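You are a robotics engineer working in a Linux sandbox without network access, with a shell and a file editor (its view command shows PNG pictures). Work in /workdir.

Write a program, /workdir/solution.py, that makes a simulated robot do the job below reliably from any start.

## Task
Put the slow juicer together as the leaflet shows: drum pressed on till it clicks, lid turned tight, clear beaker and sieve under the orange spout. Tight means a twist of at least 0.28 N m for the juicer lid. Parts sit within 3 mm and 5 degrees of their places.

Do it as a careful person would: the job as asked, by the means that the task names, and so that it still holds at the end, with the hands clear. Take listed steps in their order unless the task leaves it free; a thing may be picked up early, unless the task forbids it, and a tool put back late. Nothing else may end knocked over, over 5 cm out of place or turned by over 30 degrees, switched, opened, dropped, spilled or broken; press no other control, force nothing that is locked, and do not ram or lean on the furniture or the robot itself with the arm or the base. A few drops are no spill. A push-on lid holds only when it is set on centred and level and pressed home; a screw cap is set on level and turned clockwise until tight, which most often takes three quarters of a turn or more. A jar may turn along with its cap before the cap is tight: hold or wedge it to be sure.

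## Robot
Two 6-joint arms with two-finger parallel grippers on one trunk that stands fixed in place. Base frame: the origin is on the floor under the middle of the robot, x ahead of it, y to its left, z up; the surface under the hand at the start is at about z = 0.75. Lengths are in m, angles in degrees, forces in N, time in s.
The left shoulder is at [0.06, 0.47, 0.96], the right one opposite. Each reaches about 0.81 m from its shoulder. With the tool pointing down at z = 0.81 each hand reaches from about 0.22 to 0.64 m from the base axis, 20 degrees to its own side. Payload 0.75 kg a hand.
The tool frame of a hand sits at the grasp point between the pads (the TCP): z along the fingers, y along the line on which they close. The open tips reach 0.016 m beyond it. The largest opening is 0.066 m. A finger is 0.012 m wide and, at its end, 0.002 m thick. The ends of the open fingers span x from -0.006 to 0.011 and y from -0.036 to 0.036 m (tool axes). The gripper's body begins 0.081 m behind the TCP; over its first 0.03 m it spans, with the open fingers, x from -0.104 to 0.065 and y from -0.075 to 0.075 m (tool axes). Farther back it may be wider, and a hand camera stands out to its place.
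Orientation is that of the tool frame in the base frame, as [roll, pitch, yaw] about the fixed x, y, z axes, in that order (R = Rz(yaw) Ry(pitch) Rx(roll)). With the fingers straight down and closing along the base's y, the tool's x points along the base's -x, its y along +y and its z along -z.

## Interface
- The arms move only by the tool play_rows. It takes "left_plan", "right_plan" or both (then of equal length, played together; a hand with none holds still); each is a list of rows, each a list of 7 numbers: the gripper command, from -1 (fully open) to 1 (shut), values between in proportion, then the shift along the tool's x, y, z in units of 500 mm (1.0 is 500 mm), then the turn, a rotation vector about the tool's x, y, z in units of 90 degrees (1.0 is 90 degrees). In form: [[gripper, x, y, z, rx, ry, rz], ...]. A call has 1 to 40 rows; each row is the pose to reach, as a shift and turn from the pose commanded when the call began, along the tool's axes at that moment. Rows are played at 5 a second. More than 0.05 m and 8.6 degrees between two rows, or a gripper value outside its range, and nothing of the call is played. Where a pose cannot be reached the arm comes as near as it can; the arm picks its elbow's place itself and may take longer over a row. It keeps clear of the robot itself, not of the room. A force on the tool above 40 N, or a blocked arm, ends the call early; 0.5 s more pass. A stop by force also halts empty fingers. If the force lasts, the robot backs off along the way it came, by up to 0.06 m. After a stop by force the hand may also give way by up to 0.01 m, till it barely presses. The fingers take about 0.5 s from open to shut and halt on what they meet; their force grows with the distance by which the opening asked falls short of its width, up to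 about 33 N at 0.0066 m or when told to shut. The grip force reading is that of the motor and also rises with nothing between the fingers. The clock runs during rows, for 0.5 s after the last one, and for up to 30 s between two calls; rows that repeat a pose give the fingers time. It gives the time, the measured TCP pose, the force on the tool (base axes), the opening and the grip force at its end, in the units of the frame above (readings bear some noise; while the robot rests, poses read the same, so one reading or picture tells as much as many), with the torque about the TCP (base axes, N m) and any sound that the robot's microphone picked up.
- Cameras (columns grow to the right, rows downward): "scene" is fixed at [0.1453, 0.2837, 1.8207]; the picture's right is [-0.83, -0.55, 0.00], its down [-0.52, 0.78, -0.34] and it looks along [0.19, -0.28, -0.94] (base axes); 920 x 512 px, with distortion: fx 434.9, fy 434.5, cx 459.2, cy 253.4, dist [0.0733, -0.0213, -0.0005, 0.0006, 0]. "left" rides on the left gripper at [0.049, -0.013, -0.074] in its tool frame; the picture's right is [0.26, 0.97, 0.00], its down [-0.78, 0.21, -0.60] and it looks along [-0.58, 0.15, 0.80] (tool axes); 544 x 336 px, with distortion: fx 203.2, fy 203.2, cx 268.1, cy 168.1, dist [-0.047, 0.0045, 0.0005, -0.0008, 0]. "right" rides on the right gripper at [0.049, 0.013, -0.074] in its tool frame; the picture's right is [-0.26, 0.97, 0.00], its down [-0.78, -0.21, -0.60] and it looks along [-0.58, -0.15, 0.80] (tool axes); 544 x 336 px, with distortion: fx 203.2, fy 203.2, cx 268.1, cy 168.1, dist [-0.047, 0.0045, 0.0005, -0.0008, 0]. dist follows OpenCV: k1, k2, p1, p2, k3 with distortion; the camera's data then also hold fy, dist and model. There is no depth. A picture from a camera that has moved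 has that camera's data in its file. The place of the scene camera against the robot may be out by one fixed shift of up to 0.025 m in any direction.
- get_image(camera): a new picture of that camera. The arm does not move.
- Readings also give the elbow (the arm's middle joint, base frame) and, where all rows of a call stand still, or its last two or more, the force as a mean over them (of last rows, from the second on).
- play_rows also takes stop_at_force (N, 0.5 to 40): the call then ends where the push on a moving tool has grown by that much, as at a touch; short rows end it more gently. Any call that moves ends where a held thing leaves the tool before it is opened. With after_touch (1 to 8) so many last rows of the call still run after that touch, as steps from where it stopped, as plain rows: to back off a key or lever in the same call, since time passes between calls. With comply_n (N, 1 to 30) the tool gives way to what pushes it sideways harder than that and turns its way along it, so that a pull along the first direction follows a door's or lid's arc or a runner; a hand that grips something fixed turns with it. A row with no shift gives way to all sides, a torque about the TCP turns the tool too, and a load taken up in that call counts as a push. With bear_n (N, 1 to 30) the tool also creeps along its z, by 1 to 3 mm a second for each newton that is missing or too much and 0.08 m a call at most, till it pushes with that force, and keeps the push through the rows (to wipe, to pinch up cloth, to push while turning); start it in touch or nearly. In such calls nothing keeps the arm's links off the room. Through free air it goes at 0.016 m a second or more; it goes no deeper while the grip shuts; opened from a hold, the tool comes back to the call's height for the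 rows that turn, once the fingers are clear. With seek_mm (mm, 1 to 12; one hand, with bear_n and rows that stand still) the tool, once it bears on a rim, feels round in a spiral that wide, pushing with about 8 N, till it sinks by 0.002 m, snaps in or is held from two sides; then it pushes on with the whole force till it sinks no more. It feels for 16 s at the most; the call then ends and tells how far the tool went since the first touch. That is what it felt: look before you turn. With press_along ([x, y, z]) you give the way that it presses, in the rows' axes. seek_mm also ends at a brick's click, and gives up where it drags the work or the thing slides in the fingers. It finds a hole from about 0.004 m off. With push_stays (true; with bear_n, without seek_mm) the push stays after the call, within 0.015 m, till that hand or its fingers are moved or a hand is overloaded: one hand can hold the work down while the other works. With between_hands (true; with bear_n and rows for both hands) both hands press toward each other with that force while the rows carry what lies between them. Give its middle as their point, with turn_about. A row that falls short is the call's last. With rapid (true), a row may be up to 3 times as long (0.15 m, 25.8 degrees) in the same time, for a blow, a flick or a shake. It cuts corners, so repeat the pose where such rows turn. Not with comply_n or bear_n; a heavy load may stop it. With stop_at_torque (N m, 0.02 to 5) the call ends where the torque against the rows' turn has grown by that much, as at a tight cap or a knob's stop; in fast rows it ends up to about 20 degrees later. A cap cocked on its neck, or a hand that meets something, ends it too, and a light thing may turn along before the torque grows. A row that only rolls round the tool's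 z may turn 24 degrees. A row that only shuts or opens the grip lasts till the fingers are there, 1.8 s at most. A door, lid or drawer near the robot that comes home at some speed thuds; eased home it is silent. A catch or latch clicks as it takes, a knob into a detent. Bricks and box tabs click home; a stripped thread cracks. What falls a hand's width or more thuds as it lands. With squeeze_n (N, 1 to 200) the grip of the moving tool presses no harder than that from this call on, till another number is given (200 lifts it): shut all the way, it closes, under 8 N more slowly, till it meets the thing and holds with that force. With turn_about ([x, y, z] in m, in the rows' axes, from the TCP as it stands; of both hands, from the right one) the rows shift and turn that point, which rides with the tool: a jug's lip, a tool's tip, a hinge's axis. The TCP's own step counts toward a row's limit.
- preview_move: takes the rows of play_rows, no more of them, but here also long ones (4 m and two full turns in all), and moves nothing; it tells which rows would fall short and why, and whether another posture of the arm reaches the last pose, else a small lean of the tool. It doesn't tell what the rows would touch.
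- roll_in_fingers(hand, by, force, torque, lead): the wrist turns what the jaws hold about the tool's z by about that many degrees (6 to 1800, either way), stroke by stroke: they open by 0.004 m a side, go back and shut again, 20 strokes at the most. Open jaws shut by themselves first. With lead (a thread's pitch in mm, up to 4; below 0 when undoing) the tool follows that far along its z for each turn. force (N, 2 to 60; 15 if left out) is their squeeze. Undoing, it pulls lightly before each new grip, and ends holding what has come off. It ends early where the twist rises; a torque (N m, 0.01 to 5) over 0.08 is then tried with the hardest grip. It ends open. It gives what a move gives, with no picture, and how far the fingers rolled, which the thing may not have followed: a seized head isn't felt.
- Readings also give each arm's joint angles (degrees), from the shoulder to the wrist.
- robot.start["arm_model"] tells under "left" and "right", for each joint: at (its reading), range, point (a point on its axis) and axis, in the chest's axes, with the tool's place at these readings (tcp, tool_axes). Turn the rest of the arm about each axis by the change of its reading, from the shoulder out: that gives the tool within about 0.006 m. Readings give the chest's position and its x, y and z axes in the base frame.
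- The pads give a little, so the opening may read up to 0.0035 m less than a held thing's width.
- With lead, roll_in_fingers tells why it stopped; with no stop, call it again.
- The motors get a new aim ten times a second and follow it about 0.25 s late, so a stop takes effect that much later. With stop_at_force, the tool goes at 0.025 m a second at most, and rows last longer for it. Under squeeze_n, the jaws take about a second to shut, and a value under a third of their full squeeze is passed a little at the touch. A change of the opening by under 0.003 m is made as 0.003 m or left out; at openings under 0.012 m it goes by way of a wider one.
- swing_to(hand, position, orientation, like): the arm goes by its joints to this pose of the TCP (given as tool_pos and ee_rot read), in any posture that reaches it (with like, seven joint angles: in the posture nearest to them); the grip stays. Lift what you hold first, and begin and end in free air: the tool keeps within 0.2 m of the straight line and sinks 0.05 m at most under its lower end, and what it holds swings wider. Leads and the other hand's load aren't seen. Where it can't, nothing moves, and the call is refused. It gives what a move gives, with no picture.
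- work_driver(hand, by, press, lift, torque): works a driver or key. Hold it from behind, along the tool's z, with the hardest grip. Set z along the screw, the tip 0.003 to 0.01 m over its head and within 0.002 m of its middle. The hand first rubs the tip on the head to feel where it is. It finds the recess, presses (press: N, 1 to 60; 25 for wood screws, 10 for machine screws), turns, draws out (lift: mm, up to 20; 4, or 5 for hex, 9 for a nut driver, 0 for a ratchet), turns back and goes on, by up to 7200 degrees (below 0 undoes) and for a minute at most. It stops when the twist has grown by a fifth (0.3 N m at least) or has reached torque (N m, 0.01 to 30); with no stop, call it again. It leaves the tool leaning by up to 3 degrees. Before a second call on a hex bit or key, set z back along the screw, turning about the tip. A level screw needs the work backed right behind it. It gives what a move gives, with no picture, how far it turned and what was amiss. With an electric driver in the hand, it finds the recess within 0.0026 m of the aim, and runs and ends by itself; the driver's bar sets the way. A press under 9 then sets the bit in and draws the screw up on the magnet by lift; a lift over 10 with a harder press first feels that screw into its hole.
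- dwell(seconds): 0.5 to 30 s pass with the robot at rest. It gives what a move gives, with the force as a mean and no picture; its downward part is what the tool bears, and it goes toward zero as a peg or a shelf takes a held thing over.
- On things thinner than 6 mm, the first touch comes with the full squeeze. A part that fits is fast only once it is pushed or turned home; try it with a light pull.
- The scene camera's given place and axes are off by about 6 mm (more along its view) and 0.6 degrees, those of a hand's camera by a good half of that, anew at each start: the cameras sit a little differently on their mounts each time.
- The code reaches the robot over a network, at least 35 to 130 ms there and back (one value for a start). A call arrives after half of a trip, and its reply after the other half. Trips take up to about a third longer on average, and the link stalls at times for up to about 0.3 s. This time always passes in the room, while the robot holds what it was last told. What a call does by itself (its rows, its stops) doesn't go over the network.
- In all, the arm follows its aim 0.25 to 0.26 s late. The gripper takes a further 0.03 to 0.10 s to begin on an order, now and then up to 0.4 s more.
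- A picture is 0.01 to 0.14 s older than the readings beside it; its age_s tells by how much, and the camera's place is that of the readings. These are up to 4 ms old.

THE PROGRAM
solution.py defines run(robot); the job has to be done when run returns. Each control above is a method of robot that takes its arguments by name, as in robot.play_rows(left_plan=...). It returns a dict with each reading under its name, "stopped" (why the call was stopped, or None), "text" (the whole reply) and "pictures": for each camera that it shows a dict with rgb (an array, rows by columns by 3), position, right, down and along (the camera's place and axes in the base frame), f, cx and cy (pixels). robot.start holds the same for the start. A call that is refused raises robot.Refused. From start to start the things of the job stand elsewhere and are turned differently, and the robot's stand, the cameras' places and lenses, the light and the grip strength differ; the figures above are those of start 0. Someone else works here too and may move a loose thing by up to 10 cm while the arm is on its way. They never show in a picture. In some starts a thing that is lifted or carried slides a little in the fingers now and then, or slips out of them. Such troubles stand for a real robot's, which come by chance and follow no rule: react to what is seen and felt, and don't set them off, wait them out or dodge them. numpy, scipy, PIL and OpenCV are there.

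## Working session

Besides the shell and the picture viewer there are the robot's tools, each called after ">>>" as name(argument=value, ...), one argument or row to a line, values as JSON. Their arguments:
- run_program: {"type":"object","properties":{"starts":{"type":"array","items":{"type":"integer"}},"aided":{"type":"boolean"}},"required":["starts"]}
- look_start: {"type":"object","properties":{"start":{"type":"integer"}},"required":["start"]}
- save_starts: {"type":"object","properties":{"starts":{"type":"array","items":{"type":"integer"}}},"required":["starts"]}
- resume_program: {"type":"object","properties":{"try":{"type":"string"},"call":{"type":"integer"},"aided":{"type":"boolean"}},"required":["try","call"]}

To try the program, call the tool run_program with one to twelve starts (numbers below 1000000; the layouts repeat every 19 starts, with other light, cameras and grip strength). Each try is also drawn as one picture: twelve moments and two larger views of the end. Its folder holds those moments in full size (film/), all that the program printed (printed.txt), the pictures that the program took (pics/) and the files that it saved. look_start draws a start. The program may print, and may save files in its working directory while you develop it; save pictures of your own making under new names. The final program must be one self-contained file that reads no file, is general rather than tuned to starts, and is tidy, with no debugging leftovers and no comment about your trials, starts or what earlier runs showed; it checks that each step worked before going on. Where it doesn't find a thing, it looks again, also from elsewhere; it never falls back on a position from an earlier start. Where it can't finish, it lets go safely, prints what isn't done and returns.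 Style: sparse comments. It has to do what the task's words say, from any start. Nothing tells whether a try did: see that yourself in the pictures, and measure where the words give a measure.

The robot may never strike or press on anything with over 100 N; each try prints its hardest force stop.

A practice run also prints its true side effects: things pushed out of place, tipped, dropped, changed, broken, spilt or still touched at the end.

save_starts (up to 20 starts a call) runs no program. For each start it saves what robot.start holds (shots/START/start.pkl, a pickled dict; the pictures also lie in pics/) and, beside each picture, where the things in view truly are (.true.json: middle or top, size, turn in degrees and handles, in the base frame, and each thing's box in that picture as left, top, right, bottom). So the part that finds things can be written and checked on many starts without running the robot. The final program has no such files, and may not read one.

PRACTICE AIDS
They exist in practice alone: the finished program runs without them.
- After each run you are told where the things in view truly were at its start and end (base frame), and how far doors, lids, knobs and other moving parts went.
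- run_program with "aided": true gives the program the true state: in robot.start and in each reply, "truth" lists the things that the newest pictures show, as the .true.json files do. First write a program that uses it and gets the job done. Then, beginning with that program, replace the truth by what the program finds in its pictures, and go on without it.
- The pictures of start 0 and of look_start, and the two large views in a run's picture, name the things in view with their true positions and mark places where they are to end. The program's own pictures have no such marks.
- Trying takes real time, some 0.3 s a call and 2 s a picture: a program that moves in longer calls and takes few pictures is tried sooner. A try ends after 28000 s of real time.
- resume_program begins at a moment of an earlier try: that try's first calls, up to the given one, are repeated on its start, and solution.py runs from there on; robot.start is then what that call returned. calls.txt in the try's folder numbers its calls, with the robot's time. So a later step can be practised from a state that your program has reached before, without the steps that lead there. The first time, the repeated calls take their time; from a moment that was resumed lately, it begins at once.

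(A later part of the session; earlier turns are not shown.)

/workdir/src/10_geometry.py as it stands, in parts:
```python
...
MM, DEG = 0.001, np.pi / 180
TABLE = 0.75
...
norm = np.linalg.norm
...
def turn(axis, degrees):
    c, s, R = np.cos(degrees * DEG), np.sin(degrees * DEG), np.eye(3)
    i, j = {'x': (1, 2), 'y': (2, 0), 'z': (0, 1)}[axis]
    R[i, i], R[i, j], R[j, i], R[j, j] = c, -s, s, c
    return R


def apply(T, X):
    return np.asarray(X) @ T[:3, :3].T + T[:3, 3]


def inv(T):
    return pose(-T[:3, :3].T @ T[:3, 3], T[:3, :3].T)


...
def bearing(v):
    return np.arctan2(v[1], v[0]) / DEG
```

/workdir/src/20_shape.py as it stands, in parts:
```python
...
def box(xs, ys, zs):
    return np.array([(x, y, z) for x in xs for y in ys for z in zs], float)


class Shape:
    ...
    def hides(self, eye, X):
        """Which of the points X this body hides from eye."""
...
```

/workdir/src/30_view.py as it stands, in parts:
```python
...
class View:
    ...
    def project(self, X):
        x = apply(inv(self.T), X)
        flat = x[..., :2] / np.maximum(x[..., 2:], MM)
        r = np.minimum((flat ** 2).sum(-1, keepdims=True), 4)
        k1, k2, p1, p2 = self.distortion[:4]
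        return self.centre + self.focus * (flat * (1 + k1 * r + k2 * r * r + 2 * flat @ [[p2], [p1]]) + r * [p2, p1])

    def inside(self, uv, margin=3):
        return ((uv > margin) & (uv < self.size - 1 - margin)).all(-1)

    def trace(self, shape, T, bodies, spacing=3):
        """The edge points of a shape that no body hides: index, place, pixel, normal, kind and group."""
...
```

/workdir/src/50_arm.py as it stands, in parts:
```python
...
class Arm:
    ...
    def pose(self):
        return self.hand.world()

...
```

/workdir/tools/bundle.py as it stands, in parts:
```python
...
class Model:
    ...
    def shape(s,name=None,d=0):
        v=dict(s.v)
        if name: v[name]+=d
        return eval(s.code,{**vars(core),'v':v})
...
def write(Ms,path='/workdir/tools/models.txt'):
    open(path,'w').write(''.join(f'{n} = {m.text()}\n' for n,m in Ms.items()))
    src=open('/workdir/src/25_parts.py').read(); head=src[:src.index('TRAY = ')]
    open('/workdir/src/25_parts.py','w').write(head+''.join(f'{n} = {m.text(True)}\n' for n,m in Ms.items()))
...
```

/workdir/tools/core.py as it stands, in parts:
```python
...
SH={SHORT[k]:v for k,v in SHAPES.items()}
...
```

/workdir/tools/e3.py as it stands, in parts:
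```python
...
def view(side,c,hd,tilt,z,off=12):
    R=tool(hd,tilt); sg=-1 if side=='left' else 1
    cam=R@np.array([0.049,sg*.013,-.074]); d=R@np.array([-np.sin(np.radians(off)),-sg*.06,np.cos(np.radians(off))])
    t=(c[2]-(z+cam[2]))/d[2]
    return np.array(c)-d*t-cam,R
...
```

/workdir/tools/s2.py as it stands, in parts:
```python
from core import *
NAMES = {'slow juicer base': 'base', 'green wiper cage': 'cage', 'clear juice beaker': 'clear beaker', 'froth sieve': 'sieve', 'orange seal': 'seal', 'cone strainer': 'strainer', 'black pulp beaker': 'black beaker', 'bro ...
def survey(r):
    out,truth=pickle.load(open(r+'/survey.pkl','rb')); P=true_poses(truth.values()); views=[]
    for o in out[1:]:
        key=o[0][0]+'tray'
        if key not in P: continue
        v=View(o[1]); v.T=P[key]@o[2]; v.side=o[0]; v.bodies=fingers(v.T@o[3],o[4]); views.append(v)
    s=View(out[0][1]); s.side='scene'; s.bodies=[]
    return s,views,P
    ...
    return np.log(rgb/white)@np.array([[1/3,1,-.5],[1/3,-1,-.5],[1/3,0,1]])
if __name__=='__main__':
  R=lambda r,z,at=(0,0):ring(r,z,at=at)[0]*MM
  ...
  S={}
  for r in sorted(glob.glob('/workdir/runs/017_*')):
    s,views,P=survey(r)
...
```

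```bash
cd /workdir && cat > src/70_search.py <<'EOF'


# ---------------------------------------------------------------- finding things anywhere

# Mean and spread of the logarithms of brightness, of red against green and of blue against both; the table is 0.
COLOURS = {'teal': ((-.45, -.3, .11), (.4, .08, .07)), 'orange': ((-.65, .39, -.88), (.5, .12, .22)),
           'green': ((-.95, -.46, -.31), (.5, .15, .14)), 'brown': ((-1, .35, -.45), (.4, .12, .16)),
           'cream': ((-.5, .04, -.14), (.4, .05, .06)), 'steel': ((-.95, 0, -.04), (.45, .05, .05)),
           'dark': ((-1.35, -.02, -.01), (.42, .08, .08)), 'black': ((-2.4, 0, .02), (.7, .09, .09)),
           'glass': ((-.4, -.09, .03), (.3, .09, .06)), 'ivory': ((-.1, .02, -.08), (.35, .05, .07))}
WAYS = 8


def patch(colour, r, z, at=(0, 0)):
    """Points of a thing that show this colour."""
    a = np.arange(10) * 36 * DEG
    return WAYS + list(COLOURS).index(colour), np.c_[at[0] + r * np.cos(a), at[1] + r * np.sin(a), z + 0 * a] * MM


def grid(low, high, z, pitch=3 * MM):
    return box(np.arange(low[0], high[0], pitch), np.arange(low[1], high[1], pitch), [z])


class Chart:
    """A view, as one layer for each direction of edges and one for each colour; blind where bodies are in the way."""

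    def __init__(self, view, bodies=()):
        self.view = view
        gx, gy = (cv2.Sobel(view.image, -1, *order) / 8 for order in ((1, 0), (0, 1)))
        layers, (v, u) = [], np.indices(gx.shape[:2], np.float32)
        way = np.arctan2(2 * (gx * gy).sum(2), (gx * gx - gy * gy).sum(2)) / 2
        rise = np.sqrt((gx * gx + gy * gy).sum(2))
        beside = np.maximum(*(cv2.remap(rise, u + s * np.cos(way), v + s * np.sin(way), cv2.INTER_LINEAR) for s in (1, -1)))
        power = (rise / (25 + view.image[..., 0]) ** .7) ** 2
        strength = np.where(rise >= beside, power / (power + .13 ** 2), 0)
        for k in range(WAYS):
            layer = (strength * np.cos(way - k * np.pi / WAYS) ** 10).astype(np.float32)
            layers.append(cv2.GaussianBlur(cv2.dilate(layer, np.ones((3, 3))), (0, 0), .6))
        rgb = cv2.GaussianBlur(view.rgb.astype(np.float32), (0, 0), 1) + 8
        low, high = np.percentile(rgb.sum(2), (80, 95))
        white = np.median(rgb[(rgb.sum(2) >= low) & (rgb.sum(2) <= high)], axis=0)
        tints = np.log(rgb / white) @ np.array([[1 / 3, 1, -.5], [1 / 3, -1, -.5], [1 / 3, 0, 1]])
        layers += [np.exp(-(((tints - mean) / sigma) ** 2).sum(2) / 4) for mean, sigma in COLOURS.values()]
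        blind, eye = np.zeros(u[::4, ::4].size, bool), view.T[:3, 3]
        far = eye + view.rays(np.c_[u[::4, ::4].ravel(), v[::4, ::4].ravel()])
        for body, place in bodies:
            blind |= body.hides(apply(inv(place), eye), apply(inv(place), far))
        blind = cv2.dilate(blind.reshape(u[::4, ::4].shape).astype(np.uint8), np.ones((3, 3)))
        self.sight = 1 - cv2.resize(blind, u.shape[::-1])
        self.sight[[0, -1]] = self.sight[:, [0, -1]] = 0
        self.layers = np.array(layers, np.float32) * self.sight

    def read(self, X, layer):
        """For each row of points, the sum of a layer over them and how many of them are in sight."""
        u, v = np.moveaxis(np.clip(self.view.project(X).round(), 0, self.view.size - 1).astype(int), -1, 0)
        return np.array([self.layers[layer, v, u].sum(-1), self.sight[v, u].sum(-1)])


def candidates(charts, thing, places, turns, count=4):
    """The best few (score, pose) of a thing among these places and turns: sifted by colour, ranked by edges too."""
    colours = np.ones((len(turns), len(places)))
    for R, colour in zip(turns, colours):
        for layer, points in thing.patches:
            live = colour > .3
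            found, seen = sum(chart.read(places[live, None] + points @ R.T, layer) for chart in charts)
            colour[live] *= ((found + .6) / (seen + 2)) ** (1 / len(thing.patches))
    best = np.argsort(-colours, axis=None)[:8000]
    ways, spots = np.unravel_index(best[colours.flat[best] > .33], colours.shape)
    cells = np.unique(np.c_[ways, places[spots] // .04], axis=0, return_inverse=True)[1].ravel()
    scores = np.zeros(len(spots))
    for cell in np.unique(cells):
        own, sums = cells == cell, 0
        T = pose(places[spots[own]].mean(0), turns[ways[own][0]])
        for chart in charts:
            _, X, _, normals, _, _ = chart.view.trace(thing.shape, T, [(thing.shape, T)], 6)
            layer = (np.arctan2(normals[:, 1], normals[:, 0]) / np.pi * WAYS).round().astype(int) % WAYS
            sums = sums + chart.read(X + (places[spots[own]] - T[:3, 3])[:, None], layer)
        scores[own] = sums[0] / (sums[1] + 15) * colours[ways[own], spots[own]] ** .5
    result = []
    while len(result) < count and scores.any():
        k = scores.argmax()
        result.append((scores[k], pose(places[spots[k]], turns[ways[k]])))
        scores[norm(places[spots] - places[spots[k]], axis=1) < .025] = 0
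    return result


def trays_in(chart):
    """The poses of the teal trays in a view from above, the left one first."""
    mask = (chart.layers[patch('teal', 0, 0)[0]] > .25).astype(np.uint8)
    count, labels = cv2.connectedComponents(cv2.morphologyEx(cv2.morphologyEx(mask, cv2.MORPH_OPEN, np.ones((3, 3))),
                                                              cv2.MORPH_CLOSE, np.ones((7, 7))))
    poses, eye = [], chart.view.T[:3, 3]
    for label in range(1, count):
        rays = chart.view.rays(np.argwhere(labels == label)[:, ::-1])
        flat = eye[:2] + rays[:, :2] * (TABLE + 8 * MM - eye[2]) / rays[:, 2:]
        middle, sides, angle = cv2.minAreaRect(flat.astype(np.float32))
        if abs(np.sort(sides) - (.21, .3)).max() < .035:
            poses.append(pose([*middle, TABLE], turn('z', (angle + 90 * (sides[0] > sides[1]) + 90) % 180 - 90)))
    return sorted(poses, key=lambda T: -T[1, 3])
EOF
python3 - <<'EOF'
s=open('/workdir/src/30_view.py').read()
s=s.replace('''    def inside(self''','''    def rays(self, uv):
        flat = ((uv - self.centre) / self.focus)[:, None]
        flat = cv2.undistortPoints(flat, np.eye(3), np.array(self.distortion, float))[:, 0]
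        return np.c_[flat, np.ones(len(flat))] @ self.T[:3, :3].T

    def inside(self''')
open('/workdir/src/30_view.py','w').write(s)
EOF
cat > tools/s3.py <<'EOF'
from s2 import *
import time, types
PA={'black':[patch('black',18,50)],'seal':[patch('orange',13.5,7)],'cage':[patch('green',36,50)],'auger':[patch('brown',10,32)],'cone':[patch('cream',25,22)],'pusher':[patch('dark',9,40)],'strainer':[patch('dark',31,60)],'sieve':[patch('steel',26,24)],'clear':[patch('glass',18,40)],'lid':[patch('glass',30,25)],'drum':[patch('dark',6,10,(0,-62)),patch('orange',2,9,(0,81)),patch('glass',28,25)],'base':[patch('ivory',25,85),patch('dark',20,11,(0,105)),patch('dark',20,11,(0,-105))]}
TH={k:types.SimpleNamespace(shape=SH[k],patches=v) for k,v in PA.items()}
if __name__=='__main__':
 for r in sorted(glob.glob('/workdir/runs/017_*'))[int(sys.argv[1]):int(sys.argv[2])]:
    s,views,P=survey(r); t0=time.time(); c=Chart(s); T=trays_in(c)
    print(r[-2:],'trays',[((t[:2,3]-P[k][:2,3])*1000).round().tolist()+[round(bearing(t[:3,0])-bearing(P[k][:3,0]),1)] for t,k in zip(T,('ltray','rtray')) if k in P],len(T),end=' ')
    C=candidates([c],TH['base'],grid((.3,-.25),(.75,.25),TABLE,.004),[turn('z',a) for a in range(-30,31,3)])
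    print('base',[(round(sc,2),((t[:2,3]-P['base'][:2,3])*1000).round().tolist(),round(bearing(t[:3,0]))) for sc,t in C[:2]],'%.1fs'%(time.time()-t0))
    for side in ('left','right'):
        ch=[Chart(v,v.bodies) for v in views if v.side==side]
        if not ch: continue
        t0=time.time(); tr=P[side[0]+'tray'][:3,3]; line_=[]
        for k,th in TH.items():
            if k=='base': continue
            C=candidates(ch,th,grid(tr[:2]-(.11,.155),tr[:2]+(.11,.155),.754),[turn('z',a) for a in range(0,360,6)] if k=='drum' else [np.eye(3)])
            good=[(sc,norm(t[:2,3]-P[k][:2,3])) for sc,t in C if norm(t[:2,3]-P[k][:2,3])<.01]; bad=[(sc,t) for sc,t in C if norm(t[:2,3]-P[k][:2,3])>=.01]
            line_.append(k+(' %.2f(%.0f)'%(good[0][0],good[0][1]*1000) if good else '')+(' /%.2f@%s'%(bad[0][0],min(P,key=lambda j:norm(P[j][:2,3]-bad[0][1][:2,3]))[:4]) if bad else ''))
        print('   ',side,'%.1fs'%(time.time()-t0),'; '.join(line_))
EOF
cd tools && python3 s3.py 0 10 | sed 's/np.float64//g'
```

```text
19 trays [[-13.0, 24.0, (-0.6)], [-16.0, 22.0, (-0.3)]] 2 base [((0.65), [-14.0, 23.0], 0), ((0.25), [10.0, 15.0], -18)] 2.5s
    left 5.3s black /0.21@siev; seal 0.64(3); cage 0.56(2) /0.12@cage; auger; cone; pusher /0.33@siev; strainer /0.19@cage; sieve 0.55(1) /0.11@siev; clear 0.45(3) /0.29@drum; lid /0.33@drum; drum 0.54(0) /0.19@clea
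    right 4.9s black 0.56(2) /0.28@stra; seal /0.21@auge; cage; auger 0.39(2) /0.08@auge; cone 0.65(1) /0.08@cone; pusher 0.40(2) /0.23@stra; strainer 0.53(3) /0.26@blac; sieve /0.24@stra; clear /0.24@lid; lid 0.56(1) /0.17@lid; drum /0.16@lid
20 trays [[16.0, -5.0, (-0.5)], [13.0, 1.0, (0.3)]] 2 base [((0.6), [12.0, -1.0], 0), ((0.23), [36.0, 7.0], -12)] 2.3s
    left 5.4s black /0.21@cage; seal 0.55(2); cage 0.55(2) /0.12@cage; auger; cone; pusher /0.32@siev; strainer /0.22@cage; sieve 0.60(1) /0.17@clea; clear 0.42(1) /0.26@drum; lid /0.26@drum; drum 0.45(1) /0.17@clea
    right 5.0s black 0.60(2) /0.30@stra; seal; cage; auger 0.45(4) /0.06@auge; cone 0.74(2) /0.08@cone; pusher 0.43(0) /0.23@stra; strainer 0.59(2) /0.24@blac; sieve /0.24@cone; clear /0.27@lid; lid 0.63(1) /0.18@lid; drum /0.15@lid
21 trays [[-0.0, -5.0, (-0.6)], [-3.0, -7.0, (-0.4)]] 2 base [((0.69), [-2.0, -7.0], 0), ((0.23), [26.0, -11.0], -18)] 2.3s
    left 5.2s black /0.27@cage; seal 0.57(5); cage 0.57(4) /0.12@cage; auger; cone; pusher /0.33@siev; strainer /0.26@cage; sieve 0.57(3) /0.14@siev; clear 0.44(1) /0.29@drum; lid /0.30@drum; drum 0.47(1) /0.18@clea
    right 5.3s black 0.65(2) /0.30@stra; seal /0.13@auge; cage; auger 0.47(1) /0.08@auge; cone 0.67(1) /0.07@cone; pusher 0.48(2) /0.25@stra; strainer 0.56(1) /0.26@blac; sieve /0.26@stra; clear /0.26@lid; lid 0.59(1) /0.20@lid; drum /0.16@lid
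22 trays [[13.0, 24.0, (0.3)], [16.0, 22.0, (0.8)]] 2 base [((0.72), [16.0, 25.0], 0), ((0.28), [-8.0, 33.0], -12)] 2.4s
    left 5.8s black /0.18@cage; seal 0.54(2); cage 0.60(2) /0.11@cage; auger; cone /0.07@siev; pusher /0.31@siev; strainer /0.24@cage; sieve 0.57(1) /0.13@cage; clear 0.38(1) /0.21@drum; lid /0.22@drum; drum 0.44(1) /0.15@siev
    right 5.2s black 0.62(1) /0.27@stra; seal; cage; auger 0.42(3); cone 0.77(1) /0.05@cone; pusher 0.51(2) /0.19@lid; strainer 0.57(2) /0.22@blac; sieve /0.30@cone; clear /0.23@lid; lid 0.53(1) /0.15@lid; drum /0.12@lid
23 trays [[-10.0, -17.0, (-0.7)], [-15.0, -21.0, (-0.5)]] 2 base [((0.54), [-12.0, -19.0], 0), ((0.21), [-32.0, -3.0], -9)] 2.5s
    left 5.4s black /0.18@cage; seal 0.59(1); cage 0.53(3) /0.10@cage; auger; cone; pusher /0.31@siev; strainer /0.19@cage; sieve 0.55(2) /0.14@siev; clear 0.41(0) /0.28@drum; lid /0.29@drum; drum 0.50(2) /0.18@clea
    right 5.5s black 0.49(2) /0.28@stra; seal /0.23@auge; cage; auger 0.42(0) /0.06@auge; cone 0.60(1) /0.05@cone; pusher 0.54(0) /0.24@stra; strainer 0.53(2) /0.25@blac; sieve /0.29@stra; clear /0.22@lid; lid 0.55(1) /0.18@lid; drum /0.16@lid
24 trays [[-3.0, -11.0, (-0.7)], [-10.0, -8.0, (-0.6)]] 2 base [((0.72), [-6.0, -11.0], 0), ((0.26), [-30.0, -3.0], 6)] 2.4s
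    left 5.5s black /0.25@cage; seal 0.63(2); cage 0.61(2) /0.11@cage; auger; cone; pusher /0.35@siev; strainer /0.23@cage; sieve 0.57(1) /0.15@siev; clear 0.44(1) /0.25@drum; lid /0.29@drum; drum 0.49(1) /0.17@clea
    right 5.5s black 0.62(2) /0.29@stra; seal /0.18@auge; cage; auger 0.48(0) /0.04@auge; cone 0.73(1) /0.07@cone; pusher 0.54(0) /0.25@stra; strainer 0.62(2) /0.24@blac; sieve /0.25@stra; clear /0.26@lid; lid 0.58(2) /0.18@lid; drum /0.17@lid
25 trays [[-8.0, 26.0, (-0.1)], [-8.0, 16.0, (-0.1)]] 2 base [((0.67), [-4.0, 19.0], 0), ((0.27), [-28.0, 27.0], 9)] 2.2s
    left 4.4s black /0.28@cage; seal 0.54(2); cage 0.58(4) /0.13@cage; auger; cone; pusher /0.37@siev; strainer /0.25@cage; sieve 0.59(4) /0.15@siev; clear 0.46(1) /0.26@drum; lid /0.32@drum; drum 0.49(1) /0.18@clea
    right 4.0s black 0.63(3) /0.31@stra; seal /0.19@auge; cage; auger 0.41(2) /0.09@auge; cone 0.72(2) /0.09@cone; pusher 0.52(2) /0.24@stra; strainer 0.56(3) /0.25@blac; sieve /0.25@stra; clear /0.25@lid; lid 0.53(1) /0.17@lid; drum /0.17@lid
26 trays [[-7.0, 18.0, (0.3)], [-5.0, 16.0, (0.1)]] 2 base [((0.72), [-7.0, 19.0], 0), ((0.29), [-31.0, 27.0], 9)] 1.7s
    left 4.4s black /0.12@siev; seal 0.68(1); cage 0.59(1) /0.13@cage; auger; cone /0.03@siev; pusher /0.32@siev; strainer /0.18@cage; sieve 0.60(2) /0.10@cage; clear 0.43(2) /0.24@drum; lid /0.27@drum; drum 0.42(1) /0.17@siev
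    right 4.2s black 0.65(2) /0.28@stra; seal; cage; auger 0.46(2) /0.08@auge; cone 0.77(1) /0.09@cone; pusher 0.49(1) /0.25@stra; strainer 0.59(2) /0.28@blac; sieve /0.27@stra; clear /0.29@lid; lid 0.60(1) /0.20@lid; drum /0.18@lid
27 trays [[5.0, 2.0, (-0.3)], [5.0, 1.0, (0.1)]] 2 base [((0.71), [6.0, 1.0], 0), ((0.28), [-22.0, 1.0], -15)] 2.3s
    left 5.4s black /0.22@cage; seal 0.58(3); cage 0.60(1) /0.13@cage; auger; cone /0.05@clea; pusher /0.36@siev; strainer /0.24@cage; sieve 0.58(1) /0.13@siev; clear 0.50(2) /0.33@drum; lid /0.34@drum; drum 0.54(1) /0.21@clea
    right 5.5s black 0.57(2) /0.27@stra; seal; cage; auger 0.42(0) /0.06@auge; cone 0.68(2) /0.05@cone; pusher 0.52(0) /0.19@stra; strainer 0.50(2) /0.21@blac; sieve /0.32@cone; clear /0.22@lid; lid 0.49(1) /0.17@lid; drum /0.13@lid
28 trays [[14.0, 20.0, (-0.1)], [13.0, 22.0, (0.1)]] 2 base [((0.67), [14.0, 20.0], 3), ((0.26), [-10.0, 28.0], 12)] 2.3s
    left 5.9s black /0.18@cage; seal 0.62(2); cage 0.55(2) /0.12@cage; auger; cone /0.04@clea; pusher /0.35@siev; strainer /0.22@cage; sieve 0.62(3) /0.13@cage; clear 0.38(1) /0.26@drum; lid /0.29@drum; drum 0.45(3) /0.17@clea
    right 5.0s black 0.61(1) /0.28@stra; seal; cage; auger 0.44(3); cone 0.74(2) /0.06@cone; pusher 0.52(1) /0.24@stra; strainer 0.57(2) /0.27@blac; sieve /0.29@stra; clear /0.29@lid; lid 0.59(1) /0.18@lid; drum /0.14@lid
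```

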